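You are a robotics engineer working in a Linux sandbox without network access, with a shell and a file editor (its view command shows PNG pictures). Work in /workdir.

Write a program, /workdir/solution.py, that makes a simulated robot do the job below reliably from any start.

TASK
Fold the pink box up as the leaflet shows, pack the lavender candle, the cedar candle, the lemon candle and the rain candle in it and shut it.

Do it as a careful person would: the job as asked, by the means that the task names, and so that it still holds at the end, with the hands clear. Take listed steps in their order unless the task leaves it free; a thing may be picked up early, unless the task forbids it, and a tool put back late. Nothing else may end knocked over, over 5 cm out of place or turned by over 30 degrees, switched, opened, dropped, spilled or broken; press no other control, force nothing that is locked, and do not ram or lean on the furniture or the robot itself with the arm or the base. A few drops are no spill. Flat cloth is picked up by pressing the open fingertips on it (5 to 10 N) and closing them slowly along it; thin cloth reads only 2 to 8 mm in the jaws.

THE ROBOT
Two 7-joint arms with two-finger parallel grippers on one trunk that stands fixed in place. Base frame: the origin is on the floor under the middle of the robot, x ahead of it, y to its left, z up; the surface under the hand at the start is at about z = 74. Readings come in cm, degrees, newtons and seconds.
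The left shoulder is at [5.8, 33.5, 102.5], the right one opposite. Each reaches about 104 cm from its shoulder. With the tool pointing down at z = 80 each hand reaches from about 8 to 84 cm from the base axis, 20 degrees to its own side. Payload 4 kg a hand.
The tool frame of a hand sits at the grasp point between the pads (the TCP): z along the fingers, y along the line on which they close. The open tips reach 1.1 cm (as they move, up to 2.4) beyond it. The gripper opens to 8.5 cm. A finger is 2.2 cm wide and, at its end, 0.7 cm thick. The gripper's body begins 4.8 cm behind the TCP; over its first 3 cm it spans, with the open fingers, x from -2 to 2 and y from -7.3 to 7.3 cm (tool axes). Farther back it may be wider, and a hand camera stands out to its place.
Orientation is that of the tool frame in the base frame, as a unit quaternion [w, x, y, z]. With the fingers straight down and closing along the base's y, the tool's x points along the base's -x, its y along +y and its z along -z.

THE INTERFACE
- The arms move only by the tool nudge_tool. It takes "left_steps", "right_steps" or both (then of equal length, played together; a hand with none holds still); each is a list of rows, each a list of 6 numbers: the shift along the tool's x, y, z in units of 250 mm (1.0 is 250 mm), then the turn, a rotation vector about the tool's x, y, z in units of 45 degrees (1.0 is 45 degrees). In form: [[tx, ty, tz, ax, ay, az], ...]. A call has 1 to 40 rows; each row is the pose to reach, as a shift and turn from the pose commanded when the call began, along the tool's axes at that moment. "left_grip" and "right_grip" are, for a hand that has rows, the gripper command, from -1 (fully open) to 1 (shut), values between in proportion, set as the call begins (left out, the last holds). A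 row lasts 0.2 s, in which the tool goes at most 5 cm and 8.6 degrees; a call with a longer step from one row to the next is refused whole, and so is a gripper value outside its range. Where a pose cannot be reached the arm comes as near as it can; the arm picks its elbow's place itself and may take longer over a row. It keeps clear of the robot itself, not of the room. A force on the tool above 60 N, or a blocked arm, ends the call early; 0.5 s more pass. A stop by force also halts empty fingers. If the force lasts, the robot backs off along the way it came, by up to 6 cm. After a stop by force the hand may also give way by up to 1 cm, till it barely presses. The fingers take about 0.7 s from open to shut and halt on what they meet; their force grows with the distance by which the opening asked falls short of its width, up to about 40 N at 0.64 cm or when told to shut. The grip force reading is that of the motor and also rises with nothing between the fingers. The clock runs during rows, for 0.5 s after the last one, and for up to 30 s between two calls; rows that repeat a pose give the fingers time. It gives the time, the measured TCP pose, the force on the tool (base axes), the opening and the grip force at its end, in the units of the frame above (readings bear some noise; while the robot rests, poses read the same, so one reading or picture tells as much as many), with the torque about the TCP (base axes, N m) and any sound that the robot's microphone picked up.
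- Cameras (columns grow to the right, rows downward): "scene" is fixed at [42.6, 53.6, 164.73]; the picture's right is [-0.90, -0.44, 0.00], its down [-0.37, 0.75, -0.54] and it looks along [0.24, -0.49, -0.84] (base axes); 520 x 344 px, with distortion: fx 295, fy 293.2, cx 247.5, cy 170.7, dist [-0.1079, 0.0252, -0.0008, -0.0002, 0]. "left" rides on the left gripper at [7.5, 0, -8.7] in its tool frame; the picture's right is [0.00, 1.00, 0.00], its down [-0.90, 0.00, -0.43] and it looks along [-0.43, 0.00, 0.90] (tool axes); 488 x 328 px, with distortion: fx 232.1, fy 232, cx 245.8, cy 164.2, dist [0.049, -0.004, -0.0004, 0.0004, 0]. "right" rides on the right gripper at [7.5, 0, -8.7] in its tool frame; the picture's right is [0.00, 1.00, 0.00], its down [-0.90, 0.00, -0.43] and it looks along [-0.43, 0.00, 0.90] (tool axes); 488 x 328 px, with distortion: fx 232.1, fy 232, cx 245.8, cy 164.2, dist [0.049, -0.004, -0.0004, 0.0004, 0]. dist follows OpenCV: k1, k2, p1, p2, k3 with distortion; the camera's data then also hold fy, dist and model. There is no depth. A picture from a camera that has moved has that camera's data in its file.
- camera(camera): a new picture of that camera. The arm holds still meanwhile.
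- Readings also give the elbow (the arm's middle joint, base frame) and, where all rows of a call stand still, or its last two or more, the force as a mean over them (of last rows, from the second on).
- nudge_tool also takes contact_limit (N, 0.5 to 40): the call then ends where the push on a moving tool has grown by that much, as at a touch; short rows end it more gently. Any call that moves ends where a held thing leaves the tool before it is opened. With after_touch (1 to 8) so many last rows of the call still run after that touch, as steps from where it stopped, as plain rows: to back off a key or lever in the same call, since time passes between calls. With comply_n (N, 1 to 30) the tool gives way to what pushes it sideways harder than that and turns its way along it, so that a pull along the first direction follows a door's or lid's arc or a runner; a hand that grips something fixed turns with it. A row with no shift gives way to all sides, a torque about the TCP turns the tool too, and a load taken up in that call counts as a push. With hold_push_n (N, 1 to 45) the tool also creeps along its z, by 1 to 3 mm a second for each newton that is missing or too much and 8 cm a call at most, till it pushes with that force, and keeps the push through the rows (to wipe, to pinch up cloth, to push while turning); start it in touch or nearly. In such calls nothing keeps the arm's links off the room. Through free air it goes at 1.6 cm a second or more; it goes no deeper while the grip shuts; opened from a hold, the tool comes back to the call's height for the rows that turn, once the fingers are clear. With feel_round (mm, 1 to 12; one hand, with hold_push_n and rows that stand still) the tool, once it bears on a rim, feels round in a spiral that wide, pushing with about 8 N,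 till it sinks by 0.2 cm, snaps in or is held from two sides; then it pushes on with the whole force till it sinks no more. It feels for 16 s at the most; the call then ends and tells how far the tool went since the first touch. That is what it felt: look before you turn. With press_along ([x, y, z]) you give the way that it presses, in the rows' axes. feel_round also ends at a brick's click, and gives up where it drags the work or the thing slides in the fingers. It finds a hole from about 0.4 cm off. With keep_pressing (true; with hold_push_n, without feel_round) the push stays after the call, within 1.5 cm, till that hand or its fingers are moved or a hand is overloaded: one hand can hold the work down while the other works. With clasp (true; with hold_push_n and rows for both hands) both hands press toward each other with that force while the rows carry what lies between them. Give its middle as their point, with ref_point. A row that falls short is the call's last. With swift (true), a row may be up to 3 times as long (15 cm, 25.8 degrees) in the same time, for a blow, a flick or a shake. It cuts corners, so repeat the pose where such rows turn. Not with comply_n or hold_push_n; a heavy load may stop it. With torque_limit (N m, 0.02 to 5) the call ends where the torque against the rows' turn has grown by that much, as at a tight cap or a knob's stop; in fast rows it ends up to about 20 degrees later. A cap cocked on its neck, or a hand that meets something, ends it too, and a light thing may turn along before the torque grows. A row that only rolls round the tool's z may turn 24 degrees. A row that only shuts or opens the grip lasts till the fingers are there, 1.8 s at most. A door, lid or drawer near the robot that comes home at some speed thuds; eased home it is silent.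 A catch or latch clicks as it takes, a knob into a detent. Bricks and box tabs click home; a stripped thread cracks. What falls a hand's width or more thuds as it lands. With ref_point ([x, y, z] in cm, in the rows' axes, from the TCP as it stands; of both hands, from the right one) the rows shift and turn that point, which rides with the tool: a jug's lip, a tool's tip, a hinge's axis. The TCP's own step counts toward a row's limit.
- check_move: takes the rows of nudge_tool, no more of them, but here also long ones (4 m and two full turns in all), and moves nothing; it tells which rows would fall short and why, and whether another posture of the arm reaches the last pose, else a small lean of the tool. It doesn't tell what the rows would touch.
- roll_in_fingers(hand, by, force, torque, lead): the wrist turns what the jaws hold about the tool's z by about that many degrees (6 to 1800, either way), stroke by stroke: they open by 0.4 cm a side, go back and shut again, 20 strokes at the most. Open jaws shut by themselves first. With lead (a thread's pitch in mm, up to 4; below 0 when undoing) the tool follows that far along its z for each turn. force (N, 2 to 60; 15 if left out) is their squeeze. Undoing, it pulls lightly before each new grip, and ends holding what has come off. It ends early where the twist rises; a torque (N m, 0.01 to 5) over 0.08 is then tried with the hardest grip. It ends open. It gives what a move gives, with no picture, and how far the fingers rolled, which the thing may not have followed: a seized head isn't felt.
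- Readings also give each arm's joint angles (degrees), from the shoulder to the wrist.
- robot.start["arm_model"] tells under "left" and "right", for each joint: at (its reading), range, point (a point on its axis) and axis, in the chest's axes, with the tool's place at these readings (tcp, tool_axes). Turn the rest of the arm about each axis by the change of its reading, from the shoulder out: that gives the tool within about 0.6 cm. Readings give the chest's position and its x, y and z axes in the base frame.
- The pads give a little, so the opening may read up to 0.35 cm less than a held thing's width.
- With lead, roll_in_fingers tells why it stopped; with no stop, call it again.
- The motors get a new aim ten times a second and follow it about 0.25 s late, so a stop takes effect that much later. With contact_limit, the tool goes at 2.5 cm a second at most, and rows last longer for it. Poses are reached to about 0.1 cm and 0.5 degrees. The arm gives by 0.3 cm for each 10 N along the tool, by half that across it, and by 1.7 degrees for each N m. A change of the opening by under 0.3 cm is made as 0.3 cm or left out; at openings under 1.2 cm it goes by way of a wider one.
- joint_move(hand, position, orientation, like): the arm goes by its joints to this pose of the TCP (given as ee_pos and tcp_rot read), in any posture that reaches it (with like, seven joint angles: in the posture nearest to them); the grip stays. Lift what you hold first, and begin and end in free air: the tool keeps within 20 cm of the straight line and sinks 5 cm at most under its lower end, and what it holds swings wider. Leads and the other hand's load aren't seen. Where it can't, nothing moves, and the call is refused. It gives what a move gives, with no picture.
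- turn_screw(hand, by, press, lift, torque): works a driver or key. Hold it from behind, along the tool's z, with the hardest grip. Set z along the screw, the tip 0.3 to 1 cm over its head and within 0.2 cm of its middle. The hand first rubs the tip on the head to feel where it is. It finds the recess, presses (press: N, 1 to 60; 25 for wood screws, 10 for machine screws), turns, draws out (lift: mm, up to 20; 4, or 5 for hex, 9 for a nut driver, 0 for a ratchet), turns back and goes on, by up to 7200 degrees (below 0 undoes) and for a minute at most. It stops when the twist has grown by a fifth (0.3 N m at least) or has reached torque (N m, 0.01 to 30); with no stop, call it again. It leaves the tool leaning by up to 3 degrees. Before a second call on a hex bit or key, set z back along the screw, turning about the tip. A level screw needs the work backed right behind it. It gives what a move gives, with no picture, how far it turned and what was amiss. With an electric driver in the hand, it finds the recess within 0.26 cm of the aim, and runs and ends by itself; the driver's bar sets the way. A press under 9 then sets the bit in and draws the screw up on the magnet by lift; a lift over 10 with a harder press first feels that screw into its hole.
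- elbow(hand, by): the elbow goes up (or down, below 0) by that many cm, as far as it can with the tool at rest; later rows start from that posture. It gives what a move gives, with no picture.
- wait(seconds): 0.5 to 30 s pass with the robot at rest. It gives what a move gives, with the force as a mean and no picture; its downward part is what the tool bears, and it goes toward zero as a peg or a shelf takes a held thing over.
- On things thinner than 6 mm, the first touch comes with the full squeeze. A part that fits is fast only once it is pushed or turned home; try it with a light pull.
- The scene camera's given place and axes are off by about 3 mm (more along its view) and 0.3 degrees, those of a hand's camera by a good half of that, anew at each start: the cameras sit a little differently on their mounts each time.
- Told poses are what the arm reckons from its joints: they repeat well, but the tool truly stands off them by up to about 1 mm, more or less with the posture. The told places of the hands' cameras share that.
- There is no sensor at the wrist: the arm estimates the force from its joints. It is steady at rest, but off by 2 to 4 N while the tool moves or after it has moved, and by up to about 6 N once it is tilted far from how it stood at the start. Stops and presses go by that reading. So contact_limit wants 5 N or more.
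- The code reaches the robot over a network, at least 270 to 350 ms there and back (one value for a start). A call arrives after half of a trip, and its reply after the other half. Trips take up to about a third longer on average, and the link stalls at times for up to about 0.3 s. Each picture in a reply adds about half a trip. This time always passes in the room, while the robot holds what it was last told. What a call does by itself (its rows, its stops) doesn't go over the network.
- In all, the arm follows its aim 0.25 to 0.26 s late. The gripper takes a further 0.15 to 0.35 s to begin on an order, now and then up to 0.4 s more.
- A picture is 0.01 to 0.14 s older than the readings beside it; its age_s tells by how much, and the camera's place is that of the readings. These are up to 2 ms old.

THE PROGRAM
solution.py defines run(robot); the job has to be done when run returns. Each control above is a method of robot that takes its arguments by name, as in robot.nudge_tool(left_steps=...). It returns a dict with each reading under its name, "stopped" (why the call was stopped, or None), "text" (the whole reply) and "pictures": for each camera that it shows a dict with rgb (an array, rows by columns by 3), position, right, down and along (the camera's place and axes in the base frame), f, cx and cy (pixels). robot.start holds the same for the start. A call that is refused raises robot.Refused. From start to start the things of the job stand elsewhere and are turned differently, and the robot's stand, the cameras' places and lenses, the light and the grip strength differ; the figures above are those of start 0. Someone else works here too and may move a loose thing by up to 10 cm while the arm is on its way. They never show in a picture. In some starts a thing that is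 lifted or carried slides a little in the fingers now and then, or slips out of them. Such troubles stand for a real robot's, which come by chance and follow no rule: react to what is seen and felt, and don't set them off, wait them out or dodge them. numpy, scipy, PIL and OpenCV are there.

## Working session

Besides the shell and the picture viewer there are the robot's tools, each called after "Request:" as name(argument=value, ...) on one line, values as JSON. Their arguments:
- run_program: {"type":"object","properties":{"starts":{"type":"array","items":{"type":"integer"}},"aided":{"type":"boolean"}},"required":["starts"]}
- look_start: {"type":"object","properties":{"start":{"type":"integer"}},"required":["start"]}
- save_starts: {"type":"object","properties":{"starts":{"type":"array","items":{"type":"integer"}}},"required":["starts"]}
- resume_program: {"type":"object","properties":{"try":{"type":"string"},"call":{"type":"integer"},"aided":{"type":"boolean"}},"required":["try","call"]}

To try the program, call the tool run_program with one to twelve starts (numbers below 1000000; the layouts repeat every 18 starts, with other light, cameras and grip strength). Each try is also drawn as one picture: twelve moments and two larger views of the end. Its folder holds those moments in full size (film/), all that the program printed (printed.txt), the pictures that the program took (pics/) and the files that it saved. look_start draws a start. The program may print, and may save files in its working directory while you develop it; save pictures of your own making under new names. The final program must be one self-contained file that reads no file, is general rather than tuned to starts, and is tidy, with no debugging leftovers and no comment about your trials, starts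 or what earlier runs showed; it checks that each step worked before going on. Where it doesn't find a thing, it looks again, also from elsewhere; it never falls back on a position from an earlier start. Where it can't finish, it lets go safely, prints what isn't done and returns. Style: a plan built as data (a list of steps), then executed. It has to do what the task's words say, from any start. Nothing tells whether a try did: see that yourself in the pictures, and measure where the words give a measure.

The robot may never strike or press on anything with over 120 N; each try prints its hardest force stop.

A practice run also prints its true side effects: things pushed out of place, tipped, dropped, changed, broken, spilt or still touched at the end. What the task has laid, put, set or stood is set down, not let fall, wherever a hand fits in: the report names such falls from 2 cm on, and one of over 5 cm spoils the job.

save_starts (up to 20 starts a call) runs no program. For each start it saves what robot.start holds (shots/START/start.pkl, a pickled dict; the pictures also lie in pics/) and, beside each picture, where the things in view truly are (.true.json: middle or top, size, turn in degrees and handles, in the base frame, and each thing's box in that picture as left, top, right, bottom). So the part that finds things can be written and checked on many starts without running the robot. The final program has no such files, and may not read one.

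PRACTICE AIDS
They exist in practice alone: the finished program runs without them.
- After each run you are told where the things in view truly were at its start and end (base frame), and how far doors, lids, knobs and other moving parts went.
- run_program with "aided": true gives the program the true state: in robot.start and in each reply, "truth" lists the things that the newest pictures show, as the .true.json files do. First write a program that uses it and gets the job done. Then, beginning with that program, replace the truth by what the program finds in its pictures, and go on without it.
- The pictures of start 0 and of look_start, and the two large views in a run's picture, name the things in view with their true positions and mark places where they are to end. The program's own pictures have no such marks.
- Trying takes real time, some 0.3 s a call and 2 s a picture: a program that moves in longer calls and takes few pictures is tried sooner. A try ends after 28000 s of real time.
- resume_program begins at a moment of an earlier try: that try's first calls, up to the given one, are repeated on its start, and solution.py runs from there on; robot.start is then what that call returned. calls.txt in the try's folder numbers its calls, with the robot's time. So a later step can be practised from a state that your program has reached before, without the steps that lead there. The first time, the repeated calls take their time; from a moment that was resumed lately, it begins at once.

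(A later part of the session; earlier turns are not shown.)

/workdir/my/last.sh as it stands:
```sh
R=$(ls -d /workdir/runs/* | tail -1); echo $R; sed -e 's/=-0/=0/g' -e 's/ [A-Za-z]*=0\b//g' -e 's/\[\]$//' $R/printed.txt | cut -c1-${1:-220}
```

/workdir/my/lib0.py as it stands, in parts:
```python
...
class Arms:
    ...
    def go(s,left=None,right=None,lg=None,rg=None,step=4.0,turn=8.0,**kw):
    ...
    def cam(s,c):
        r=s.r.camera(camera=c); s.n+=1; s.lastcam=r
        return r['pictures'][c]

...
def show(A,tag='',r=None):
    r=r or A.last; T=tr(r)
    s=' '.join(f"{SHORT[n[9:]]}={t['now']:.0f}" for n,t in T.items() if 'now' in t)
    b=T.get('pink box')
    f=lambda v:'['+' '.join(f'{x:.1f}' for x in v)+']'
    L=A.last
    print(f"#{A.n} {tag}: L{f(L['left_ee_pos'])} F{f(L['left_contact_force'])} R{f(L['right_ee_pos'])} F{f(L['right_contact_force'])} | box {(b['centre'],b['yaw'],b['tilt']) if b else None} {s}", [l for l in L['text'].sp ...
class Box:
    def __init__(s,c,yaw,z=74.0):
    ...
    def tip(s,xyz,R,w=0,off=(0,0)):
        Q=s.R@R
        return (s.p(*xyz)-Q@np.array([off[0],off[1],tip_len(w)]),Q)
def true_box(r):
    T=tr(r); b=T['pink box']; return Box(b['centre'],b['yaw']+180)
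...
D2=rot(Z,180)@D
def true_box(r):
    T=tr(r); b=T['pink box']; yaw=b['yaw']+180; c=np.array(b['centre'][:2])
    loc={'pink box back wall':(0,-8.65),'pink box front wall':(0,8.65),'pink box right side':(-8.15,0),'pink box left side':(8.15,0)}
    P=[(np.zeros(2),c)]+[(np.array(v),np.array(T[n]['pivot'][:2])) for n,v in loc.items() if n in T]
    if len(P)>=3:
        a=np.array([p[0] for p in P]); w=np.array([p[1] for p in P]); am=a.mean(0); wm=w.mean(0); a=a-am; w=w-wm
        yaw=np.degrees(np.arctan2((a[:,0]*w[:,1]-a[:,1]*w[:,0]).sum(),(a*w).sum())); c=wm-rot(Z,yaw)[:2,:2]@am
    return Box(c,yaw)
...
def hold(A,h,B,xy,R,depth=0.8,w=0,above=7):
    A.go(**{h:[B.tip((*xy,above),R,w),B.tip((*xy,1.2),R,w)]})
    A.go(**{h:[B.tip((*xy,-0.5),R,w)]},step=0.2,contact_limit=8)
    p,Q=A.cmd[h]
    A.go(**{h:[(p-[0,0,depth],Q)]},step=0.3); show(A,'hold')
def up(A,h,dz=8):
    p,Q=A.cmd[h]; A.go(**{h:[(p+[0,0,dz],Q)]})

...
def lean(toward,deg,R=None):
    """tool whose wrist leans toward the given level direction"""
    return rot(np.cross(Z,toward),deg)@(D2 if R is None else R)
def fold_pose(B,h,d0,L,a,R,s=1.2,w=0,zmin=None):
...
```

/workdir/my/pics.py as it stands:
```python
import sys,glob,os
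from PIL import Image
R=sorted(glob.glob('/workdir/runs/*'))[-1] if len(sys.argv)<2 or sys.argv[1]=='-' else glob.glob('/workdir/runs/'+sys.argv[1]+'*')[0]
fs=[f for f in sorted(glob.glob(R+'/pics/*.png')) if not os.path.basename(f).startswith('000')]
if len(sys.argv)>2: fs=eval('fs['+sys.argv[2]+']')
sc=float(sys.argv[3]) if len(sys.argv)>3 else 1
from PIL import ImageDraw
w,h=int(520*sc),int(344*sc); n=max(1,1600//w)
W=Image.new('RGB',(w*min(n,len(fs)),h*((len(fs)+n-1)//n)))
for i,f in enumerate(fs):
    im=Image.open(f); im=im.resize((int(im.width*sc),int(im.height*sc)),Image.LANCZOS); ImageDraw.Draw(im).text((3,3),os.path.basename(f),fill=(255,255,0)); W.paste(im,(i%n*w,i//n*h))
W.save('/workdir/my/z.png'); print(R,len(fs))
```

```bash
cd /workdir; cat > my/e7.py <<'EOF'
def s_sides(A):
    B=true_box(A.last)
    for sx in (1,-1):
        R=lean(Y,10,lean(X*sx,8))
        P=lambda x,z: B.tip((sx*x,4,z),R)
        A.go(left=[P(12.5,10),P(12.5,3.6),P(11,3.6)]); A.go(left=[P(9.35,3.6)],step=0.5); show(A,'side in')
        A.go(left=[P(11.5,3.6),P(11.5,10)],step=2); show(A,'side')
def s_pre(A):
    B=true_box(A.last)
    R=lean(Y,45,lean(-X,5)); x=-6.9
    up(A,'right',6)
    A.go(left=[B.tip((x,22,10),R),B.tip((x,22,-1.3),R),B.tip((x,19.8,-1.3),R)]); show(A,'below')
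    hold(A,'right',B,(0,10.2),lean(-Y,40),0.9,above=8)
    def F(a,s):
        t=np.radians(0.6*a)
        return fold_pose(B,(np.interp(a,[50,90],[x,-1]),13.75+0.68*np.cos(t),0.13+0.68*np.sin(t)),Y,5.0,a,R,s)
    path=[F(a,1.3) for a in range(0,141,10)]
    for i,j in ((0,5),(5,10),(10,13),(13,14),(14,15)):
        A.go(left=path[i:j],step=0.8); show(A,f'{j*10-10}')
    A.go(left=path[:6:-1]+[B.tip((x,21,4),R)],step=2); show(A,'released')
    up(A,'right',8)
    B=true_box(A.last)
    hold(A,'right',B,(-1,-4),lean(-Y,30),0.9,above=8)
def s_fw(A):
    B=true_box(A.last)
    R=lean(Y,45,lean(-X,5))
    x=-6.9
    A.go(left=[B.tip((x,18,-1.3),R),B.tip((x,15,-1.3),R)]); show(A,'below')
    path=[fold_pose(B,(x,8.65,0.13),Y,5.3,a,R,1.5) for a in range(0,81,10)]
    A.go(left=path[:4],step=1); show(A,'30')
    A.go(left=path[4:7],step=1); show(A,'60')
    A.go(left=path[7:],step=1); show(A,'80')
    A.go(left=[B.tip((x,13,2),R),B.tip((x,19,2),R)],step=2); show(A,'released')
def s_roll(A):
    B=true_box(A.last); w=4.5
    P=lambda y,z,t,w=w: B.tip((0,y,z),lean(Y,t),w,(0,-w/2))
    A.go(left=[P(19,2,50),P(17,1.6,50)],lg=w); show(A,'behind')
    A.go(left=[P(14.5,1.6,50),P(12,3.0,50)],step=1); show(A,'a')
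    A.go(left=[P(9.1,3.9,50)],step=0.7); show(A,'b')
    for t in (35,20,10,0):
        A.go(left=[P(9.05,3.8,t)],step=0.7,turn=4); show(A,f'lean {t}')
    A.go(left=[P(9.05,2.6,0)],step=0.5); show(A,'down')
    up(A,'right',6); show(A,'holder off')
    for w,z in ((3.5,2.4),(2.5,1.9),(1.5,1.7),(0.95,1.7)):
        A.go(left=[P(9.0,z,0,w)]*5,lg=w); show(A,f'w {w} {A.last["left_width"]} {A.last["left_gripper_force"]}')
        print(A.last['text'].split('chest axes')[1][66:400])
    A.go(lg=2.5); show(A,'open')
    A.go(left=[P(10,10,0,2.5),B.tip((-4,0,18),D2)]); show(A,'up'); A.cam('left')
def run(robot):
    A=Arms(robot)
    for f in STAGES:
        f(A); print('== end of',f.__name__,'call',A.n)
STAGES=[s_sides,s_pre,s_fw,s_roll]
EOF
cat my/lib0.py my/e7.py > solution.py
```

```text
(no output)
```

Request:
resume_program(try="011_start0", call=74, aided=true)

```text
start 0: the program ran to its end; ended at 242 s after 44 calls; force stops 0; side effects: none; picture: runs/013_start0/film.png
truly, at the start (base frame, cm): pink box middle [66.9, 6.4, 74.1], turned -179.0 degrees; lavender candle middle [66.6, 41.9, 75.7], turned 0.0 degrees; pink box inside top [66.9, 6.3, 74.3], turned -179.0 degrees; cedar candle middle [58.1, 38.6, 75.7], turned -152.0 degrees; lemon candle middle [62.7, -34.8, 75.7], turned -153.0 degrees; rain candle middle [74.3, -32.1, 75.7], turned 71.0 degrees; pink box right lid wing middle [57.5, -15.9, 74.1], turned to 0.0 degrees (shut 90.0, open 0.0); pink box right front ear middle [56.1, 17.6, 74.1], turned to -0.0 degrees (shut 90.0, open 0.0); pink box right back ear middle [56.3, -4.8, 74.1], turned to 0.0 degrees (shut 90.0, open 0.0); pink box lid middle [67.2, -15.5, 74.1], turned to 0.0 degrees (shut 90.0, open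 0.0); pink box lid flap middle [67.3, -25.7, 74.1], turned to 0.0 degrees (shut 90.0, open 0.0); pink box inner wall middle [66.7, 23.4, 74.1], turned to -0.0 degrees (shut 90.0, open 0.0); pink box back wall middle [67.0, -4.8, 74.1], turned to -0.0 degrees (shut 90.0, open 0.0); pink box wall top middle [66.8, 20.6, 74.1], turned to -0.0 degrees (shut 90.0, open 0.0); pink box front wall middle [66.8, 17.7, 74.1], turned to -0.0 degrees (shut 90.0, open 0.0); pink box right side middle [56.2, 6.3, 74.1], turned to -0.0 degrees (shut 90.0, open 0.0)
truly, at the end (base frame, cm): pink box middle [54.1, 6.2, 74.2], turned -171.0 degrees; lavender candle middle [66.6, 41.9, 75.7], turned 0.0 degrees; pink box inside top [54.1, 6.1, 74.3], turned -171.0 degrees; cedar candle middle [58.1, 38.6, 75.7], turned -152.0 degrees; rain candle middle [74.3, -32.1, 75.7], turned 71.0 degrees; pink box back wall middle [55.8, -4.9, 74.2], turned to 0.0 degrees (shut 90.0, open 0.0); pink box right side middle [45.9, 4.9, 76.7], turned to 88.7 degrees (shut 90.0, open 0.0); pink box right back ear middle [47.7, -6.1, 76.7], turned to -1.1 degrees (shut 90.0, open 0.0); pink box left side middle [62.2, 7.5, 76.7], turned to 88.7 degrees (shut 90.0, open 0.0); pink box left back ear middle [64.0, -3.5, 76.7], turned to -0.4 degrees (shut 90.0, open 0.0); pink box wall top middle [52.7, 14.5, 79.3], turned to 81.4 degrees (shut 90.0, open 0.0); pink box inner wall middle [52.8, 14.1, 76.8], turned to 97.7 degrees (shut 90.0, open 0.0); pink box front wall middle [52.7, 14.8, 76.7], turned to 89.5 degrees (shut 90.0, open 0.0); pink box right front ear middle [47.5, 13.6, 76.8], turned to 89.6 degrees (shut 90.0, open 0.0); pink box left front ear middle [57.9, 15.3, 76.8], turned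 to 89.6 degrees (shut 90.0, open 0.0); pink box lid middle [57.6, -15.4, 74.2], turned to -0.0 degrees (shut 90.0, open 0.0)
truly, parts that move: pink box right lid wing turns from 90 (shut) to 0 (open) degrees: 0 at the start, 0 to 0 on the way, -0 at the end; pink box right front ear turns from 90 (shut) to 0 (open) degrees: -0 at the start, -0 to 108.4 on the way, 89.6 at the end; pink box right back ear turns from 90 (shut) to 0 (open) degrees: 0 at the start, -1.2 to 0 on the way, -1.1 at the end; pink box lid turns from 90 (shut) to 0 (open) degrees: 0 at the start, -0.1 to 0 on the way, -0 at the end; pink box lid flap turns from 90 (shut) to 0 (open) degrees: 0 at the start, 0 to 0 on the way, 0 at the end; pink box inner wall turns from 90 (shut) to 0 (open) degrees: -0 at the start, -0 to 99.1 on the way, 97.7 at the end; pink box back wall turns from 90 (shut) to 0 (open) degrees: -0 at the start, -1.4 to 2.3 on the way, 0 at the end; pink box wall top turns from 90 (shut) to 0 (open) degrees: -0 at the start, -0 to 122.7 on the way, 81.4 at the end
 -2.4 15.7] | box ([53.9, 6.0, 74.1], -171.0, 0) WT=64 IW=2 FW=82 BW=0 nFE=90 fFE=93 nS=81 nBE=-1 fS=78 fBE=-0 []
#30 lean 35: L[52.4 14.3 81.0] F[-1.8 5.8 2.1] R[53.8 0.6 76.5] F[-1.1 -1.8 15.2] | box ([53.9, 6.0, 74.1], -171.0, 0) WT=71 IW=4 FW=87 BW=0 nFE=100 fFE=104 nS=83 nBE=-1 fS=81 fBE=-0 []
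#31 lean 20: L[52.6 13.5 80.9] F[-1.0 3.9 4.1] R[53.8 0.6 76.5] F[-1.2 -2.0 15.4] | box ([53.9, 6.0, 74.1], -171.0, 0) WT=78 IW=7 FW=91 BW=0 nFE=108 fFE=113 nS=87 nBE=-1 fS=86 fBE=-0 []
#32 lean 10: L[52.7 12.9 80.8] F[-1.6 3.4 6.1] R[53.8 0.6 76.5] F[-0.9 -1.4 15.2] | box ([53.9, 6.0, 74.1], -171.0, 0) WT=87 IW=8 FW=91 BW=0 nFE=108 fFE=114 nS=90 nBE=-1 fS=91 fBE=-0 []
#33 lean 0: L[52.8 12.3 80.8] F[-3.0 2.0 12.8] R[53.8 0.6 76.5] F[-0.7 -1.5 15.0] | box ([53.9, 6.0, 74.1], -171.0, 0) IW=12 WT=86 FW=91 BW=0 nFE=108 fFE=113 nS=91 nBE=-1 fS=92 fBE=-0 []
off left 1.84 1.5 [24.0, 42.1, 0.9, 92.7, -1.3, 43.8, -31.5] , 1.0]]
#34 down: L[52.8 12.3 80.6] F[-7.1 2.7 29.3] R[53.8 0.6 76.5] F[-0.2 -1.3 14.6] | box ([53.9, 6.0, 74.1], -171.0, 0) IW=15 WT=84 FW=91 BW=0 nFE=108 fFE=112 nS=91 nBE=-1 fS=92 fBE=-0 []
#35 holder off: L[52.8 12.3 80.5] F[-6.9 2.7 28.4] R[53.6 0.6 81.6] F[0.6 -0.1 0.3] | box ([53.9, 6.0, 74.1], -171.0, 0) IW=20 WT=82 FW=91 nFE=108 fFE=111 BW=0 nS=91 nBE=-1 fS=92 fBE=-0 []
held-thing stop; going on
#37 w 3.5 3.6 2.8: L[52.7 13.1 78.7] F[0.2 0.4 -0.8] R[53.7 0.6 81.6] F[1.0 0.1 -0.2] | box ([54.1, 6.2, 75.9], -171.0, 2) IW=51 FW=88 WT=96 nFE=90 fFE=90 BW=-1 nS=90 nBE=-1 fS=90 fBE=-0 []

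#38 w 2.5 2.64 4.9: L[52.7 13.6 78.3] F[0.3 0.1 0.0] R[53.7 0.6 81.6] F[1.1 0.2 -0.1] | box ([54.1, 6.3, 75.3], -171.0, 2) IW=64 FW=89 WT=96 nFE=90 fFE=90 BW=-0 nS=90 nBE=-1 fS=90 fBE=-0 []

#39 w 1.5 1.8 13.6: L[52.6 14.0 78.2] F[0.4 0.9 0.2] R[53.7 0.6 81.6] F[1.0 0.2 -0.2] | box ([54.0, 6.3, 74.9], -171.0, 4) IW=94 FW=89 WT=76 nFE=90 fFE=90 BW=2 nS=90 nBE=-1 fS=90 fBE=-0 []

held-thing stop; going on
#41 w 0.95 1.04 1.0: L[52.5 14.4 78.2] F[0.2 0.2 -0.1] R[53.7 0.6 81.6] F[1.0 0.2 -0.1] | box ([54.1, 6.2, 74.2], -171.0, 0) WT=81 IW=98 FW=90 nFE=90 fFE=90 BW=0 nS=89 nBE=-1 fS=89 fBE=-0 []

#42 open: L[52.5 14.4 78.2] F[0.1 0.4 -0.2] R[53.7 0.6 81.6] F[1.0 0.3 -0.1] | box ([54.1, 6.2, 74.2], -171.0, 0) WT=81 IW=98 FW=90 nFE=90 fFE=90 BW=0 nS=89 nBE=-1 fS=89 fBE=-0 []
#43 up: L[50.0 5.3 94.4] F[0.5 0.5 -0.2] R[53.7 0.6 81.6] F[1.0 0.4 -0.2] | box ([54.1, 6.2, 74.2], -171.0, 0) BW=0 nS=89 nBE=-1 fS=89 fBE=-0 WT=81 IW=98 FW=90 nFE=90 fFE=90 []
== end of s_roll call 44
```

```bash
cd /workdir; sh my/last.sh 300 | sed -e 's/| box ([^)]*)/|/'; python3 my/pics.py - -1: 1.5
```

```text
/workdir/runs/013_start0
#2 side in: L[62.6 12.0 80.0] F[2.0 1.8 0.3] R[52.2 0.4 76.5] F[-3.2 -1.2 16.1] | fS=90 fFE=86 nS=70 nBE=-1 nFE=88 
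#3 side: L[64.7 12.3 86.5] F[0.1 1.5 -1.0] R[52.2 0.4 76.5] F[-3.1 -1.2 16.0] | nS=70 nBE=-1 fS=78 fFE=86 nFE=88 
#5 side in: L[43.4 9.2 80.0] F[-2.6 0.4 0.7] R[52.2 0.4 76.5] F[-3.1 -0.9 15.9] | nS=90 nFE=88 nBE=-1 fS=78 fFE=86 
#6 side: L[41.3 8.9 86.4] F[-0.3 2.4 -1.1] R[52.2 0.4 76.5] F[-3.0 -1.0 15.8] | nS=81 nBE=-1 nFE=88 fS=78 fFE=86 
== end of s_sides call 6
#8 below: L[43.5 26.5 74.3] F[-2.3 4.3 -3.1] R[52.1 0.3 81.6] F[0.0 -1.0 0.4] | nS=81 nBE=-1 fS=78 nFE=88 fFE=86 
#11 hold: L[43.5 26.5 74.4] F[-2.1 3.9 -3.3] R[52.4 14.8 76.4] F[-4.2 -2.9 14.5] | nFE=88 fFE=86 nS=81 fS=78 nBE=-1 
#12 40: L[43.8 24.5 77.5] F[-0.4 7.3 -3.5] R[52.5 14.7 76.4] F[-2.9 -4.0 14.0] | FW=6 WT=19 nFE=88 fFE=86 IW=14 nS=81 fS=78 nBE=-1 
#13 90: L[50.1 21.7 80.2] F[-4.1 5.3 -3.2] R[52.5 14.6 76.4] F[-2.8 -3.9 14.0] | FW=3 IW=10 WT=77 nFE=88 fFE=86 nS=81 fS=78 nBE=-1 
#14 120: L[50.4 19.6 80.0] F[-1.7 7.4 -2.8] R[52.5 14.7 76.4] F[-2.7 -3.7 13.6] | FW=1 IW=10 WT=106 nFE=88 fFE=86 nS=81 fS=78 nBE=-1 
#15 130: L[50.5 19.0 79.7] F[-1.2 7.4 -1.4] R[52.5 14.7 76.4] F[-2.8 -3.8 13.8] | IW=10 WT=114 nFE=88 fFE=86 nS=81 fS=78 nBE=-1 
#16 140: L[50.6 18.4 79.4] F[-0.6 6.6 -0.6] R[52.5 14.7 76.4] F[-2.6 -3.7 13.5] | IW=10 WT=123 nFE=88 fFE=86 nS=81 fS=78 nBE=-1 
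#17 released: L[43.3 27.7 79.7] F[-1.1 2.3 -2.7] R[52.5 14.7 76.4] F[-2.6 -3.6 13.6] | WT=63 nFE=88 fFE=86 IW=1 nS=81 fS=78 nBE=-1 
#21 hold: L[43.3 27.7 79.7] F[-1.1 2.1 -2.7] R[53.7 0.6 76.5] F[-3.5 -2.8 15.7] | nS=81 nBE=-1 IW=1 fS=78 WT=63 nFE=88 fFE=86 
== end of s_pre call 21
#22 below: L[44.2 21.3 74.3] F[-1.6 5.1 -1.8] R[53.7 0.6 76.5] F[-3.2 -2.7 15.7] | WT=63 IW=1 nFE=88 nS=81 nBE=-1 fS=78 fFE=86 
#23 30: L[44.5 18.9 76.5] F[0.4 6.0 -5.5] R[53.8 0.5 76.5] F[-2.5 -2.9 15.9] | nFE=88 WT=63 FW=32 IW=2 nS=81 nBE=-1 fS=78 fFE=86 
#24 60: L[44.7 17.4 78.3] F[-0.9 6.8 -4.8] R[53.8 0.6 76.5] F[-1.5 -2.9 16.0] | nFE=88 WT=63 FW=62 IW=2 nS=81 nBE=-1 fS=78 fFE=86 
#25 80: L[45.0 16.2 79.0] F[-2.2 7.2 -4.3] R[53.8 0.6 76.5] F[-1.7 -2.6 15.7] | nFE=88 WT=62 FW=80 IW=1 nS=81 nBE=-1 fS=78 fFE=89 
#26 released: L[43.5 25.3 77.7] F[-0.4 3.1 -2.0] R[53.8 0.6 76.5] F[-1.6 -2.8 15.7] | nS=81 nBE=-1 WT=62 fS=78 IW=1 nFE=88 FW=37 fFE=86 
== end of s_fw call 26
#27 behind: L[51.1 22.9 78.8] F[-1.6 4.2 -1.6] R[53.8 0.6 76.5] F[-1.5 -1.8 15.3] | WT=62 IW=1 FW=37 nS=81 nBE=-1 nFE=88 fFE=86 fS=78 
#28 a: L[51.8 18.0 80.2] F[-2.1 5.3 -1.3] R[53.8 0.6 76.5] F[-1.3 -2.0 15.5] | WT=79 IW=2 FW=60 nFE=88 fFE=86 nS=81 nBE=-1 fS=78 
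#29 b: L[52.3 15.3 81.0] F[-1.4 8.1 -4.5] R[53.8 0.6 76.5] F[-1.4 -2.4 15.7] | WT=64 IW=2 FW=82 nFE=90 fFE=93 nS=81 nBE=-1 fS=78 
#30 lean 35: L[52.4 14.3 81.0] F[-1.8 5.8 2.1] R[53.8 0.6 76.5] F[-1.1 -1.8 15.2] | WT=71 IW=4 FW=87 nFE=100 fFE=104 nS=83 nBE=-1 fS=81 
#31 lean 20: L[52.6 13.5 80.9] F[-1.0 3.9 4.1] R[53.8 0.6 76.5] F[-1.2 -2.0 15.4] | WT=78 IW=7 FW=91 nFE=108 fFE=113 nS=87 nBE=-1 fS=86 
#32 lean 10: L[52.7 12.9 80.8] F[-1.6 3.4 6.1] R[53.8 0.6 76.5] F[-0.9 -1.4 15.2] | WT=87 IW=8 FW=91 nFE=108 fFE=114 nS=90 nBE=-1 fS=91 
#33 lean 0: L[52.8 12.3 80.8] F[-3.0 2.0 12.8] R[53.8 0.6 76.5] F[-0.7 -1.5 15.0] | IW=12 WT=86 FW=91 nFE=108 fFE=113 nS=91 nBE=-1 fS=92 
off left 1.84 1.5 [24.0, 42.1, 0.9, 92.7, -1.3, 43.8, -31.5] , 1.0]]
#34 down: L[52.8 12.3 80.6] F[-7.1 2.7 29.3] R[53.8 0.6 76.5] F[-0.2 -1.3 14.6] | IW=15 WT=84 FW=91 nFE=108 fFE=112 nS=91 nBE=-1 fS=92 
#35 holder off: L[52.8 12.3 80.5] F[-6.9 2.7 28.4] R[53.6 0.6 81.6] F[0.6 -0.1 0.3] | IW=20 WT=82 FW=91 nFE=108 fFE=111 nS=91 nBE=-1 fS=92 
held-thing stop; going on
#37 w 3.5 3.6 2.8: L[52.7 13.1 78.7] F[0.2 0.4 -0.8] R[53.7 0.6 81.6] F[1.0 0.1 -0.2] | IW=51 FW=88 WT=96 nFE=90 fFE=90 BW=-1 nS=90 nBE=-1 fS=90 

#38 w 2.5 2.64 4.9: L[52.7 13.6 78.3] F[0.3 0.1 0.0] R[53.7 0.6 81.6] F[1.1 0.2 -0.1] | IW=64 FW=89 WT=96 nFE=90 fFE=90 nS=90 nBE=-1 fS=90 

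#39 w 1.5 1.8 13.6: L[52.6 14.0 78.2] F[0.4 0.9 0.2] R[53.7 0.6 81.6] F[1.0 0.2 -0.2] | IW=94 FW=89 WT=76 nFE=90 fFE=90 BW=2 nS=90 nBE=-1 fS=90 

held-thing stop; going on
#41 w 0.95 1.04 1.0: L[52.5 14.4 78.2] F[0.2 0.2 -0.1] R[53.7 0.6 81.6] F[1.0 0.2 -0.1] | WT=81 IW=98 FW=90 nFE=90 fFE=90 nS=89 nBE=-1 fS=89 

#42 open: L[52.5 14.4 78.2] F[0.1 0.4 -0.2] R[53.7 0.6 81.6] F[1.0 0.3 -0.1] | WT=81 IW=98 FW=90 nFE=90 fFE=90 nS=89 nBE=-1 fS=89 
#43 up: L[50.0 5.3 94.4] F[0.5 0.5 -0.2] R[53.7 0.6 81.6] F[1.0 0.4 -0.2] | nS=89 nBE=-1 fS=89 WT=81 IW=98 FW=90 nFE=90 fFE=90 
== end of s_roll call 44
/workdir/runs/013_start0 1
```

```bash
cd /workdir; python3 - <<'EOF'
s=open('my/e7.py').read()
a=s.index('def s_pre'); b=s.index('def s_fw')
s=s[:a]+'''def s_pre(A):
    B=true_box(A.last)
    R=lean(Y,45,lean(-X,5)); x=-6.9
    up(A,'right',6)
    A.go(left=[B.tip((x,22,10),R),B.tip((x,22,-1.3),R),B.tip((x,19.8,-1.3),R)]); show(A,'below')
    RH=lean(-Y,42)
    hold(A,'right',B,(0,14.75),RH,0.9,above=8)
    def F(a,s):
        return fold_pose(B,(np.interp(a,[50,90],[x,-1]),14.43,0.13),Y,5.0,a,R,s)
    path=[F(a,1.3) for a in range(0,141,10)]
    for i,j in ((0,3),(3,5)):
        A.go(left=path[i:j],step=0.8); show(A,f'{j*10-10}')
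    A.go(right=[B.tip((0,14,1.5),RH),B.tip((0,11.3,1.5),RH)],step=1); show(A,'holder off')
    A.go(right=[B.tip((0,11.3,-0.5),RH)],step=0.4); show(A,'holder on')
    for i,j in ((5,10),(10,12),(12,13)):
        A.go(left=path[i:j],step=0.8); show(A,f'{j*10-10}')
    A.go(left=path[12:6:-1]+[B.tip((x,21,4),R)],step=2); show(A,'released')
    up(A,'right',8)
    B=true_box(A.last)
    hold(A,'right',B,(-1,-4),lean(-Y,30),0.9,above=8)
'''+s[b:]
a=s.index("    A.go(left=[P(9.05,2.6,0)]"); b=s.index("    A.go(lg=2.5)")
s=s[:a]+'''    A.go(left=[P(9.05,3.0,0)],step=0.5); show(A,'down')
    for w,z in ((3.9,2.5),(3.2,1.9),(2.3,1.5),(1.5,1.3),(0.95,1.3)):
        if w<2 and w>1: up(A,'right',6); show(A,'holder off')
        A.go(left=[P(9.0,z,0,w)]*5,lg=w); show(A,f'w {w} {A.last["left_width"]} {A.last["left_gripper_force"]}')
    print(A.last.keys())
'''+s[b:]
open('my/e7.py','w').write(s)
s=open('my/lib0.py').read()
s=s.replace("[l for l in L['text'].split('\\n') if 'sound' in l or 'hear' in l]","[l for l in L['text'].split('\\n') if not l.startswith(('t:','left_','right_','chest'))]")
open('my/lib0.py','w').write(s)
EOF
grep -n "startswith" my/lib0.py | cut -c1-80; cat my/lib0.py my/e7.py > solution.py
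```

```text
74:    print(f"#{A.n} {tag}: L{f(L['left_ee_pos'])} F{f(L['left_contact_force'])
```

Request:
resume_program(try="011_start0", call=74, aided=true)

```text
start 0: the program ran to its end; ended at 251 s after 46 calls; force stops 0; side effects: none; picture: runs/014_start0/film.png
truly, at the start (base frame, cm): pink box middle [66.9, 6.4, 74.1], turned -179.0 degrees; lavender candle middle [66.6, 41.9, 75.7], turned 0.0 degrees; pink box inside top [66.9, 6.3, 74.3], turned -179.0 degrees; cedar candle middle [58.1, 38.6, 75.7], turned -152.0 degrees; lemon candle middle [62.7, -34.8, 75.7], turned -153.0 degrees; rain candle middle [74.3, -32.1, 75.7], turned 71.0 degrees; pink box right lid wing middle [57.5, -15.9, 74.1], turned to 0.0 degrees (shut 90.0, open 0.0); pink box right front ear middle [56.1, 17.6, 74.1], turned to -0.0 degrees (shut 90.0, open 0.0); pink box right back ear middle [56.3, -4.8, 74.1], turned to 0.0 degrees (shut 90.0, open 0.0); pink box lid middle [67.2, -15.5, 74.1], turned to 0.0 degrees (shut 90.0, open 0.0); pink box lid flap middle [67.3, -25.7, 74.1], turned to 0.0 degrees (shut 90.0, open 0.0); pink box inner wall middle [66.7, 23.4, 74.1], turned to -0.0 degrees (shut 90.0, open 0.0); pink box back wall middle [67.0, -4.8, 74.1], turned to -0.0 degrees (shut 90.0, open 0.0); pink box wall top middle [66.8, 20.6, 74.1], turned to -0.0 degrees (shut 90.0, open 0.0); pink box front wall middle [66.8, 17.7, 74.1], turned to -0.0 degrees (shut 90.0, open 0.0); pink box right side middle [56.2, 6.3, 74.1], turned to -0.0 degrees (shut 90.0, open 0.0)
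truly, at the end (base frame, cm): pink box middle [56.9, 0.8, 74.2], turned -166.0 degrees; lavender candle middle [66.6, 41.9, 75.7], turned 0.0 degrees; pink box inside top [57.0, 0.7, 74.3], turned -166.0 degrees; cedar candle middle [58.1, 38.6, 75.7], turned -152.0 degrees; rain candle middle [74.3, -32.1, 75.7], turned 71.0 degrees; pink box right side middle [48.6, -1.2, 76.7], turned to 80.7 degrees (shut 90.0, open 0.0); pink box right front ear middle [49.4, 7.7, 77.1], turned to 87.6 degrees (shut 90.0, open 0.0); pink box back wall middle [59.6, -10.1, 74.2], turned to -0.0 degrees (shut 90.0, open 0.0); pink box right back ear middle [51.2, -12.1, 76.7], turned to -1.2 degrees (shut 90.0, open 0.0); pink box left side middle [65.3, 2.9, 76.7], turned to 78.5 degrees (shut 90.0, open 0.0); pink box inner wall middle [54.3, 11.4, 81.1], turned to 50.6 degrees (shut 90.0, open 0.0); pink box front wall middle [54.5, 10.8, 76.2], turned to 52.3 degrees (shut 90.0, open 0.0); pink box left front ear middle [60.5, 10.5, 77.2], turned to 86.3 degrees (shut 90.0, open 0.0); pink box wall top middle [54.1, 12.4, 78.5], turned to 14.3 degrees (shut 90.0, open 0.0); pink box left back ear middle [68.0, -7.9, 76.6], turned to -0.5 degrees (shut 90.0, open 0.0); pink box lid middle [62.2, -20.4, 74.2], turned to 0.0 degrees (shut 90.0, open 0.0)
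truly, parts that move: pink box right lid wing turns from 90 (shut) to 0 (open) degrees: 0 at the start, 0 to 0 on the way, -0 at the end; pink box right front ear turns from 90 (shut) to 0 (open) degrees: -0 at the start, -0 to 124.9 on the way, 87.6 at the end; pink box right back ear turns from 90 (shut) to 0 (open) degrees: 0 at the start, -1.2 to 0 on the way, -1.2 at the end; pink box lid turns from 90 (shut) to 0 (open) degrees: 0 at the start, -0.1 to 0 on the way, 0 at the end; pink box lid flap turns from 90 (shut) to 0 (open) degrees: 0 at the start, 0 to 0 on the way, 0 at the end; pink box inner wall turns from 90 (shut) to 0 (open) degrees: -0 at the start, -0 to 86.8 on the way, 50.6 at the end; pink box back wall turns from 90 (shut) to 0 (open) degrees: -0 at the start, -1.3 to -0 on the way, -0 at the end; pink box wall top turns from 90 (shut) to 0 (open) degrees: -0 at the start, -0 to 31.4 on the way, 14.3 at the end
5 -5.1 13.5] | box ([56.8, 1.0, 74.1], -168.0, 0) WT=23 IW=64 FW=89 nFE=91 fFE=100 nS=79 BW=0 fS=78 nBE=-1 fBE=-0 ["left joints allow a turn about the tool's z of: [260.0, -170.0]"]
off left 1.27 0.8 [32.1, 47.2, 9.8, 85.4, -10.2, 47.7, -34.3] , 1.0]]
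#39 w 2.3 4.24 14.4: L[54.6 8.5 79.1] F[-0.8 0.3 17.2] R[55.6 -1.9 76.5] F[4.4 -5.1 13.5] | box ([56.8, 1.0, 74.1], -168.0, 0) WT=19 IW=75 FW=87 nFE=89 fFE=96 nS=79 BW=0 fS=78 nBE=-1 fBE=-0 ["left joints allow a turn about the tool's z of: [260.0, -170.0]"]
#40 holder off: L[54.6 8.5 79.0] F[-1.1 0.9 16.2] R[55.1 -1.7 81.7] F[-0.7 -0.7 0.7] | box ([56.8, 1.1, 74.1], -168.0, 0) WT=19 IW=76 FW=86 nFE=89 fFE=95 nS=79 BW=0 nBE=-1 fS=79 fBE=-0 ["right joints allow a turn about the tool's z of: [200.0, -230.0]"]
off left 1.28 0.8 [31.8, 47.1, 9.7, 85.9, -10.3, 47.1, -34.0] , 1.0]]
#41 w 1.5 4.24 14.5: L[54.6 8.8 78.9] F[0.4 -2.0 15.7] R[55.1 -1.7 81.7] F[-0.9 -0.8 0.8] | box ([56.8, 1.1, 74.2], -168.0, 0) WT=18 IW=81 FW=84 nFE=88 fFE=92 nS=79 BW=-0 nBE=-1 fS=79 fBE=-0 ["left joints allow a turn about the tool's z of: [260.0, -180.0]"]
off left 1.26 1.0 [31.8, 47.0, 9.8, 86.5, -10.3, 46.5, -33.9] , 1.0]]
#42 w 0.95 4.24 14.0: L[54.5 8.9 78.8] F[1.8 -5.0 14.0] R[55.1 -1.7 81.7] F[-0.7 -0.8 0.8] | box ([56.8, 1.1, 74.3], -168.0, 1) WT=18 IW=83 FW=83 nFE=88 fFE=91 nS=80 BW=-1 nBE=-1 fS=80 fBE=-0 ["left joints allow a turn about the tool's z of: [260.0, -180.0]"]
dict_keys(['stopped', 'text', 't', 'left_ee_pos', 'left_tcp_rot', 'left_contact_force', 'left_mean force', 'left_ft_torque', 'left_width', 'left_gripper_force', 'left_joint angles', 'left_elbow', 'right_ee_pos', 'right_tcp_rot', 'right_contact_force', 'right_mean force', 'right_ft_torque', 'right_width', 'right_gripper_force', 'right_joint angles', 'right_elbow', "left joints allow a turn about the tool's z of", 'chest position', 'chest axes', 'truth', 'pictures'])
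off left 1.51 1.2 [31.8, 46.7, 9.7, 86.6, -10.2, 46.4, -33.8] 
#43 open: L[54.6 8.8 79.0] F[-0.6 0.3 2.8] R[55.1 -1.6 81.6] F[-0.8 -0.8 0.8] | box ([57.0, 1.1, 74.1], -167.0, 0) WT=16 IW=87 FW=86 nFE=91 fFE=94 nS=81 nBE=-1 BW=-0 fS=81 fBE=-0 ["left joints allow a turn about the tool's z of: [260.0, -170.0]"]
held-thing stop; going on
#45 up: L[52.5 0.2 94.4] F[-0.1 1.1 -0.6] R[55.2 -1.6 81.6] F[-0.9 -1.1 0.8] | box ([56.9, 0.8, 74.2], -166.0, 0) nS=81 nFE=88 BW=-0 nBE=-1 fS=78 IW=51 FW=52 fFE=86 WT=14 fBE=-0 ["left joints allow a turn about the tool's z of: [250.0, -150.0]"]
== end of s_roll call 46
```

```bash
cd /workdir; sh my/last.sh 330 | sed -e 's/| box (\[[^,]*, [^,]*, /| (/' | tail -n +8; python3 my/pics.py - -1: 1.5
```

```text
#11 hold: L[43.5 26.5 74.4] F[-1.2 3.9 -1.7] R[51.8 19.1 76.3] F[-1.9 -2.9 13.8] | (74.2], -172.0, 0) nFE=88 fFE=86 nS=81 fS=78 nBE=-1 ["right joints allow a turn about the tool's z of: [200.0, -240.0]"]
#12 20: L[43.7 25.4 75.7] F[-2.9 8.2 -4.2] R[51.9 19.0 76.4] F[-1.1 -4.3 13.5] | (74.2], -170.0, 0) WT=6 IW=13 nFE=88 fFE=86 nS=81 fS=78 nBE=-1 ["left joints allow a turn about the tool's z of: [230.0, -260.0]"]
#13 40: L[43.9 24.6 77.2] F[-1.9 8.8 -5.7] R[51.9 18.9 76.4] F[-2.0 -6.4 15.4] | (74.2], -170.0, 0) WT=8 IW=30 nFE=88 fFE=86 nS=81 fS=78 nBE=-1 ["left joints allow a turn about the tool's z of: [230.0, -260.0]"]
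#14 holder off: L[43.9 24.4 77.3] F[-1.3 3.7 -3.1] R[52.1 15.7 77.3] F[-1.0 -0.5 0.4] | (74.2], -168.0, 0) WT=1 IW=12 nFE=87 fFE=86 nS=81 fS=78 nBE=-1 ["right joints allow a turn about the tool's z of: [200.0, -240.0]"]
off right 1.05 0.1 [-1.7, 93.0, -86.4, 78.4, 73.1, 47.4, -60.8] , 1.0]]
#15 holder on: L[43.8 24.4 77.3] F[-1.4 3.7 -3.1] R[52.2 15.8 76.3] F[-2.3 -3.3 16.9] | (74.2], -168.0, 0) WT=1 IW=12 nFE=87 fFE=86 nS=81 fS=78 nBE=-1 ["right joints allow a turn about the tool's z of: [200.0, -230.0]"]
#16 90: L[50.2 22.0 79.7] F[-1.8 3.3 -2.7] R[52.2 15.8 76.3] F[-2.3 -3.2 17.0] | (74.2], -168.0, 0) WT=1 IW=12 nFE=87 fFE=86 nS=81 fS=78 nBE=-1 ["left joints allow a turn about the tool's z of: [230.0, -250.0]"]
#17 110: L[50.3 20.7 79.5] F[-1.3 5.2 -2.1] R[52.2 15.8 76.3] F[-2.2 -3.2 16.9] | (74.2], -168.0, 0) WT=1 IW=12 nFE=87 fFE=86 nS=81 fS=78 nBE=-1 ["left joints allow a turn about the tool's z of: [240.0, -250.0]"]
#18 120: L[50.4 20.0 79.3] F[-1.2 5.5 -1.7] R[52.2 15.8 76.3] F[-2.3 -3.2 16.9] | (74.2], -168.0, 0) WT=1 IW=12 nFE=87 fFE=86 nS=81 fS=78 nBE=-1 ["left joints allow a turn about the tool's z of: [240.0, -250.0]"]
#19 released: L[43.3 27.7 79.7] F[0.0 1.9 -2.6] R[52.2 15.8 76.3] F[-2.4 -3.4 17.3] | (74.2], -168.0, 0) WT=1 IW=12 nFE=87 fFE=86 nS=81 fS=78 nBE=-1 ["left joints allow a turn about the tool's z of: [230.0, -260.0]"]
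#23 hold: L[43.3 27.6 79.7] F[-0.4 2.1 -2.2] R[55.2 -1.7 76.5] F[-4.2 -3.0 15.5] | (74.1], -168.0, 0) nS=81 nBE=-1 fS=78 IW=12 WT=1 nFE=87 fFE=86 ["right joints allow a turn about the tool's z of: [210.0, -230.0]"]
== end of s_pre call 23
#24 below: L[44.5 19.1 74.4] F[-4.7 15.6 1.9] R[55.7 -2.1 76.5] F[3.0 -8.0 15.4] | (74.1], -166.0, 0) IW=22 WT=6 nS=81 nBE=-1 nFE=87 fS=78 fFE=86 ["left joints allow a turn about the tool's z of: [250.0, -270.0]"]
#25 30: L[45.1 16.4 76.6] F[-2.2 10.0 -1.9] R[55.8 -2.1 76.5] F[4.7 -8.5 14.8] | (74.1], -164.0, 0) IW=28 nS=81 WT=12 nFE=87 FW=8 fS=78 nBE=-1 fFE=86 ["left joints allow a turn about the tool's z of: [260.0, -270.0]"]
#26 60: L[45.5 15.0 78.4] F[-4.2 12.1 -0.9] R[55.7 -2.1 76.5] F[4.7 -8.0 14.7] | (74.1], -164.0, 0) IW=22 nS=81 WT=10 nFE=87 FW=29 fS=78 nBE=-1 fFE=86 ["left joints allow a turn about the tool's z of: [260.0, -260.0]"]
#27 80: L[45.6 14.2 79.4] F[-7.7 21.3 10.4] R[55.7 -2.1 76.5] F[4.9 -8.0 14.5] | (74.1], -164.0, 0) IW=14 nS=81 nFE=87 WT=6 FW=41 fS=78 nBE=-1 fFE=86 ["left joints allow a turn about the tool's z of: [260.0, -260.0]"]
#28 released: L[43.8 22.5 77.7] F[-0.5 2.1 -0.1] R[55.6 -1.9 76.5] F[3.1 -5.9 14.3] | (74.1], -164.0, 0) nS=81 IW=12 fS=78 nBE=-1 WT=1 nFE=87 fFE=86 FW=17 ["left joints allow a turn about the tool's z of: [250.0, -260.0]"]
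== end of s_fw call 28
#29 behind: L[51.8 17.9 78.8] F[-1.2 6.4 -1.4] R[55.7 -1.9 76.5] F[4.5 -5.5 13.8] | (74.1], -168.0, 0) IW=34 WT=12 nS=81 FW=33 nFE=87 fS=78 nBE=-1 fFE=86 ["left joints allow a turn about the tool's z of: [240.0, -240.0]"]
#30 a: L[53.1 13.1 80.2] F[-2.0 7.7 -2.8] R[55.7 -1.9 76.5] F[4.5 -5.4 13.8] | (74.1], -168.0, 0) WT=8 IW=22 FW=82 nFE=88 nS=80 fFE=87 fS=78 nBE=-1 ["left joints allow a turn about the tool's z of: [250.0, -240.0]"]
#31 b: L[54.0 10.4 81.2] F[-1.7 7.4 -1.0] R[55.7 -1.9 76.5] F[4.4 -5.4 13.8] | (74.1], -168.0, 0) WT=12 IW=30 FW=93 nFE=108 nS=80 fFE=104 fS=78 nBE=-1 ["left joints allow a turn about the tool's z of: [250.0, -240.0]"]
#32 lean 35: L[54.2 9.4 81.2] F[-2.7 6.8 3.8] R[55.7 -1.9 76.5] F[4.5 -5.4 13.5] | (74.1], -168.0, 0) WT=20 IW=44 FW=95 nFE=125 nS=79 fFE=116 fS=77 nBE=-1 ["left joints allow a turn about the tool's z of: [260.0, -210.0]"]
#33 lean 20: L[54.5 8.4 81.3] F[-1.8 2.4 8.2] R[55.7 -1.9 76.5] F[4.6 -5.3 13.5] | (74.1], -168.0, 0) WT=31 IW=46 FW=95 nFE=125 nS=79 fFE=116 fS=76 nBE=-1 ["left joints allow a turn about the tool's z of: [260.0, -190.0]"]
#34 lean 10: L[54.7 7.9 81.0] F[-0.8 0.0 7.5] R[55.7 -1.9 76.5] F[4.5 -5.3 13.6] | (74.1], -168.0, 0) IW=51 WT=31 FW=92 nFE=100 nS=79 fFE=111 fS=76 nBE=-1 ["left joints allow a turn about the tool's z of: [260.0, -180.0]"]
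#35 lean 0: L[54.8 7.6 80.7] F[0.0 1.4 9.6] R[55.7 -1.9 76.5] F[4.4 -5.3 13.5] | (74.1], -168.0, 0) IW=51 WT=30 FW=92 nFE=99 nS=79 fFE=109 fS=77 nBE=-1 ["left joints allow a turn about the tool's z of: [260.0, -170.0]"]
#36 down: L[54.8 7.7 79.7] F[0.8 0.4 8.2] R[55.7 -1.9 76.5] F[4.3 -5.4 13.7] | (74.1], -168.0, 0) WT=29 IW=51 FW=93 nFE=104 fFE=108 nS=79 fS=77 nBE=-1 ["left joints allow a turn about the tool's z of: [260.0, -170.0]"]
#37 w 3.9 4.36 5.5: L[54.7 8.1 79.5] F[-0.4 2.3 11.2] R[55.7 -1.9 76.5] F[4.2 -5.3 13.6] | (74.1], -168.0, 0) WT=28 IW=54 FW=91 nFE=95 fFE=104 nS=79 fS=78 nBE=-1 ["left joints allow a turn about the tool's z of: [260.0, -170.0]"]
off left 1.19 0.2 [32.6, 47.3, 10.2, 84.3, -9.9, 49.1, -35.0] , 1.0]]
#38 w 3.2 4.2 13.9: L[54.7 8.3 79.4] F[-2.3 2.0 17.7] R[55.6 -1.9 76.5] F[4.5 -5.1 13.5] | (74.1], -168.0, 0) WT=23 IW=64 FW=89 nFE=91 fFE=100 nS=79 fS=78 nBE=-1 ["left joints allow a turn about the tool's z of: [260.0, -170.0]"]
off left 1.27 0.8 [32.1, 47.2, 9.8, 85.4, -10.2, 47.7, -34.3] , 1.0]]
#39 w 2.3 4.24 14.4: L[54.6 8.5 79.1] F[-0.8 0.3 17.2] R[55.6 -1.9 76.5] F[4.4 -5.1 13.5] | (74.1], -168.0, 0) WT=19 IW=75 FW=87 nFE=89 fFE=96 nS=79 fS=78 nBE=-1 ["left joints allow a turn about the tool's z of: [260.0, -170.0]"]
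#40 holder off: L[54.6 8.5 79.0] F[-1.1 0.9 16.2] R[55.1 -1.7 81.7] F[-0.7 -0.7 0.7] | (74.1], -168.0, 0) WT=19 IW=76 FW=86 nFE=89 fFE=95 nS=79 nBE=-1 fS=79 ["right joints allow a turn about the tool's z of: [200.0, -230.0]"]
off left 1.28 0.8 [31.8, 47.1, 9.7, 85.9, -10.3, 47.1, -34.0] , 1.0]]
#41 w 1.5 4.24 14.5: L[54.6 8.8 78.9] F[0.4 -2.0 15.7] R[55.1 -1.7 81.7] F[-0.9 -0.8 0.8] | (74.2], -168.0, 0) WT=18 IW=81 FW=84 nFE=88 fFE=92 nS=79 nBE=-1 fS=79 ["left joints allow a turn about the tool's z of: [260.0, -180.0]"]
off left 1.26 1.0 [31.8, 47.0, 9.8, 86.5, -10.3, 46.5, -33.9] , 1.0]]
#42 w 0.95 4.24 14.0: L[54.5 8.9 78.8] F[1.8 -5.0 14.0] R[55.1 -1.7 81.7] F[-0.7 -0.8 0.8] | (74.3], -168.0, 1) WT=18 IW=83 FW=83 nFE=88 fFE=91 nS=80 BW=-1 nBE=-1 fS=80 ["left joints allow a turn about the tool's z of: [260.0, -180.0]"]
dict_keys(['stopped', 'text', 't', 'left_ee_pos', 'left_tcp_rot', 'left_contact_force', 'left_mean force', 'left_ft_torque', 'left_width', 'left_gripper_force', 'left_joint angles', 'left_elbow', 'right_ee_pos', 'right_tcp_rot', 'right_contact_force', 'right_mean force', 'right_ft_torque', 'right_width', 'right_gripper_force', '
off left 1.51 1.2 [31.8, 46.7, 9.7, 86.6, -10.2, 46.4, -33.8] 
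#43 open: L[54.6 8.8 79.0] F[-0.6 0.3 2.8] R[55.1 -1.6 81.6] F[-0.8 -0.8 0.8] | (74.1], -167.0, 0) WT=16 IW=87 FW=86 nFE=91 fFE=94 nS=81 nBE=-1 fS=81 ["left joints allow a turn about the tool's z of: [260.0, -170.0]"]
held-thing stop; going on
#45 up: L[52.5 0.2 94.4] F[-0.1 1.1 -0.6] R[55.2 -1.6 81.6] F[-0.9 -1.1 0.8] | (74.2], -166.0, 0) nS=81 nFE=88 nBE=-1 fS=78 IW=51 FW=52 fFE=86 WT=14 ["left joints allow a turn about the tool's z of: [250.0, -150.0]"]
== end of s_roll call 46
/workdir/runs/014_start0 1
```

```bash
cd /workdir; ls runs/014_start0/film; grep -E "^#(28|29|3[0-7]) " runs/014_start0/printed.txt | cut -c1-190; sed -i "s/not l.startswith(('t:','left_','right_','chest'))/not l.startswith(('t:','left_','right_','chest','left joints','right joints'))/" my/lib0.py
```

```text
00_159s.png
01_160s.png
02_169s.png
03_169s.png
04_179s.png
05_190s.png
06_202s.png
07_214s.png
08_227s.png
09_227s.png
10_239s.png
11_251s.png
#28 released: L[43.8 22.5 77.7] F[-0.5 2.1 -0.1] R[55.6 -1.9 76.5] F[3.1 -5.9 14.3] | box ([56.5, 1.3, 74.1], -164.0, 0) nS=81 BW=0 IW=12 fS=78 nBE=-1 WT=1 nFE=87 fBE=-0 fFE=86 FW=17 ["left 
#29 behind: L[51.8 17.9 78.8] F[-1.2 6.4 -1.4] R[55.7 -1.9 76.5] F[4.5 -5.5 13.8] | box ([56.9, 1.0, 74.1], -168.0, 0) IW=34 WT=12 nS=81 FW=33 BW=0 nFE=87 fS=78 nBE=-1 fFE=86 fBE=-0 ["left j
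#30 a: L[53.1 13.1 80.2] F[-2.0 7.7 -2.8] R[55.7 -1.9 76.5] F[4.5 -5.4 13.8] | box ([56.8, 1.0, 74.1], -168.0, 0) WT=8 IW=22 FW=82 nFE=88 nS=80 fFE=87 BW=0 fS=78 nBE=-1 fBE=-0 ["left joints 
#31 b: L[54.0 10.4 81.2] F[-1.7 7.4 -1.0] R[55.7 -1.9 76.5] F[4.4 -5.4 13.8] | box ([56.8, 1.0, 74.1], -168.0, 0) WT=12 IW=30 FW=93 nFE=108 nS=80 fFE=104 BW=0 fS=78 nBE=-1 fBE=-0 ["left join
#32 lean 35: L[54.2 9.4 81.2] F[-2.7 6.8 3.8] R[55.7 -1.9 76.5] F[4.5 -5.4 13.5] | box ([56.8, 1.0, 74.1], -168.0, 0) WT=20 IW=44 FW=95 nFE=125 nS=79 fFE=116 BW=0 fS=77 nBE=-1 fBE=-0 ["left 
#33 lean 20: L[54.5 8.4 81.3] F[-1.8 2.4 8.2] R[55.7 -1.9 76.5] F[4.6 -5.3 13.5] | box ([56.8, 1.0, 74.1], -168.0, 0) WT=31 IW=46 FW=95 nFE=125 nS=79 fFE=116 BW=0 fS=76 nBE=-1 fBE=-0 ["left 
#34 lean 10: L[54.7 7.9 81.0] F[-0.8 0.0 7.5] R[55.7 -1.9 76.5] F[4.5 -5.3 13.6] | box ([56.8, 1.0, 74.1], -168.0, 0) IW=51 WT=31 FW=92 nFE=100 nS=79 fFE=111 BW=0 fS=76 nBE=-1 fBE=-0 ["left 
#35 lean 0: L[54.8 7.6 80.7] F[0.0 1.4 9.6] R[55.7 -1.9 76.5] F[4.4 -5.3 13.5] | box ([56.8, 1.0, 74.1], -168.0, 0) IW=51 WT=30 FW=92 nFE=99 nS=79 fFE=109 BW=0 fS=77 nBE=-1 fBE=-0 ["left joi
#36 down: L[54.8 7.7 79.7] F[0.8 0.4 8.2] R[55.7 -1.9 76.5] F[4.3 -5.4 13.7] | box ([56.8, 1.0, 74.1], -168.0, 0) WT=29 IW=51 FW=93 nFE=104 fFE=108 nS=79 BW=0 fS=77 nBE=-1 fBE=-0 ["left join
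#37 w 3.9 4.36 5.5: L[54.7 8.1 79.5] F[-0.4 2.3 11.2] R[55.7 -1.9 76.5] F[4.2 -5.3 13.6] | box ([56.8, 1.0, 74.1], -168.0, 0) WT=28 IW=54 FW=91 nFE=95 fFE=104 nS=79 BW=0 fS=78 nBE=-1 fBE=-0 
```

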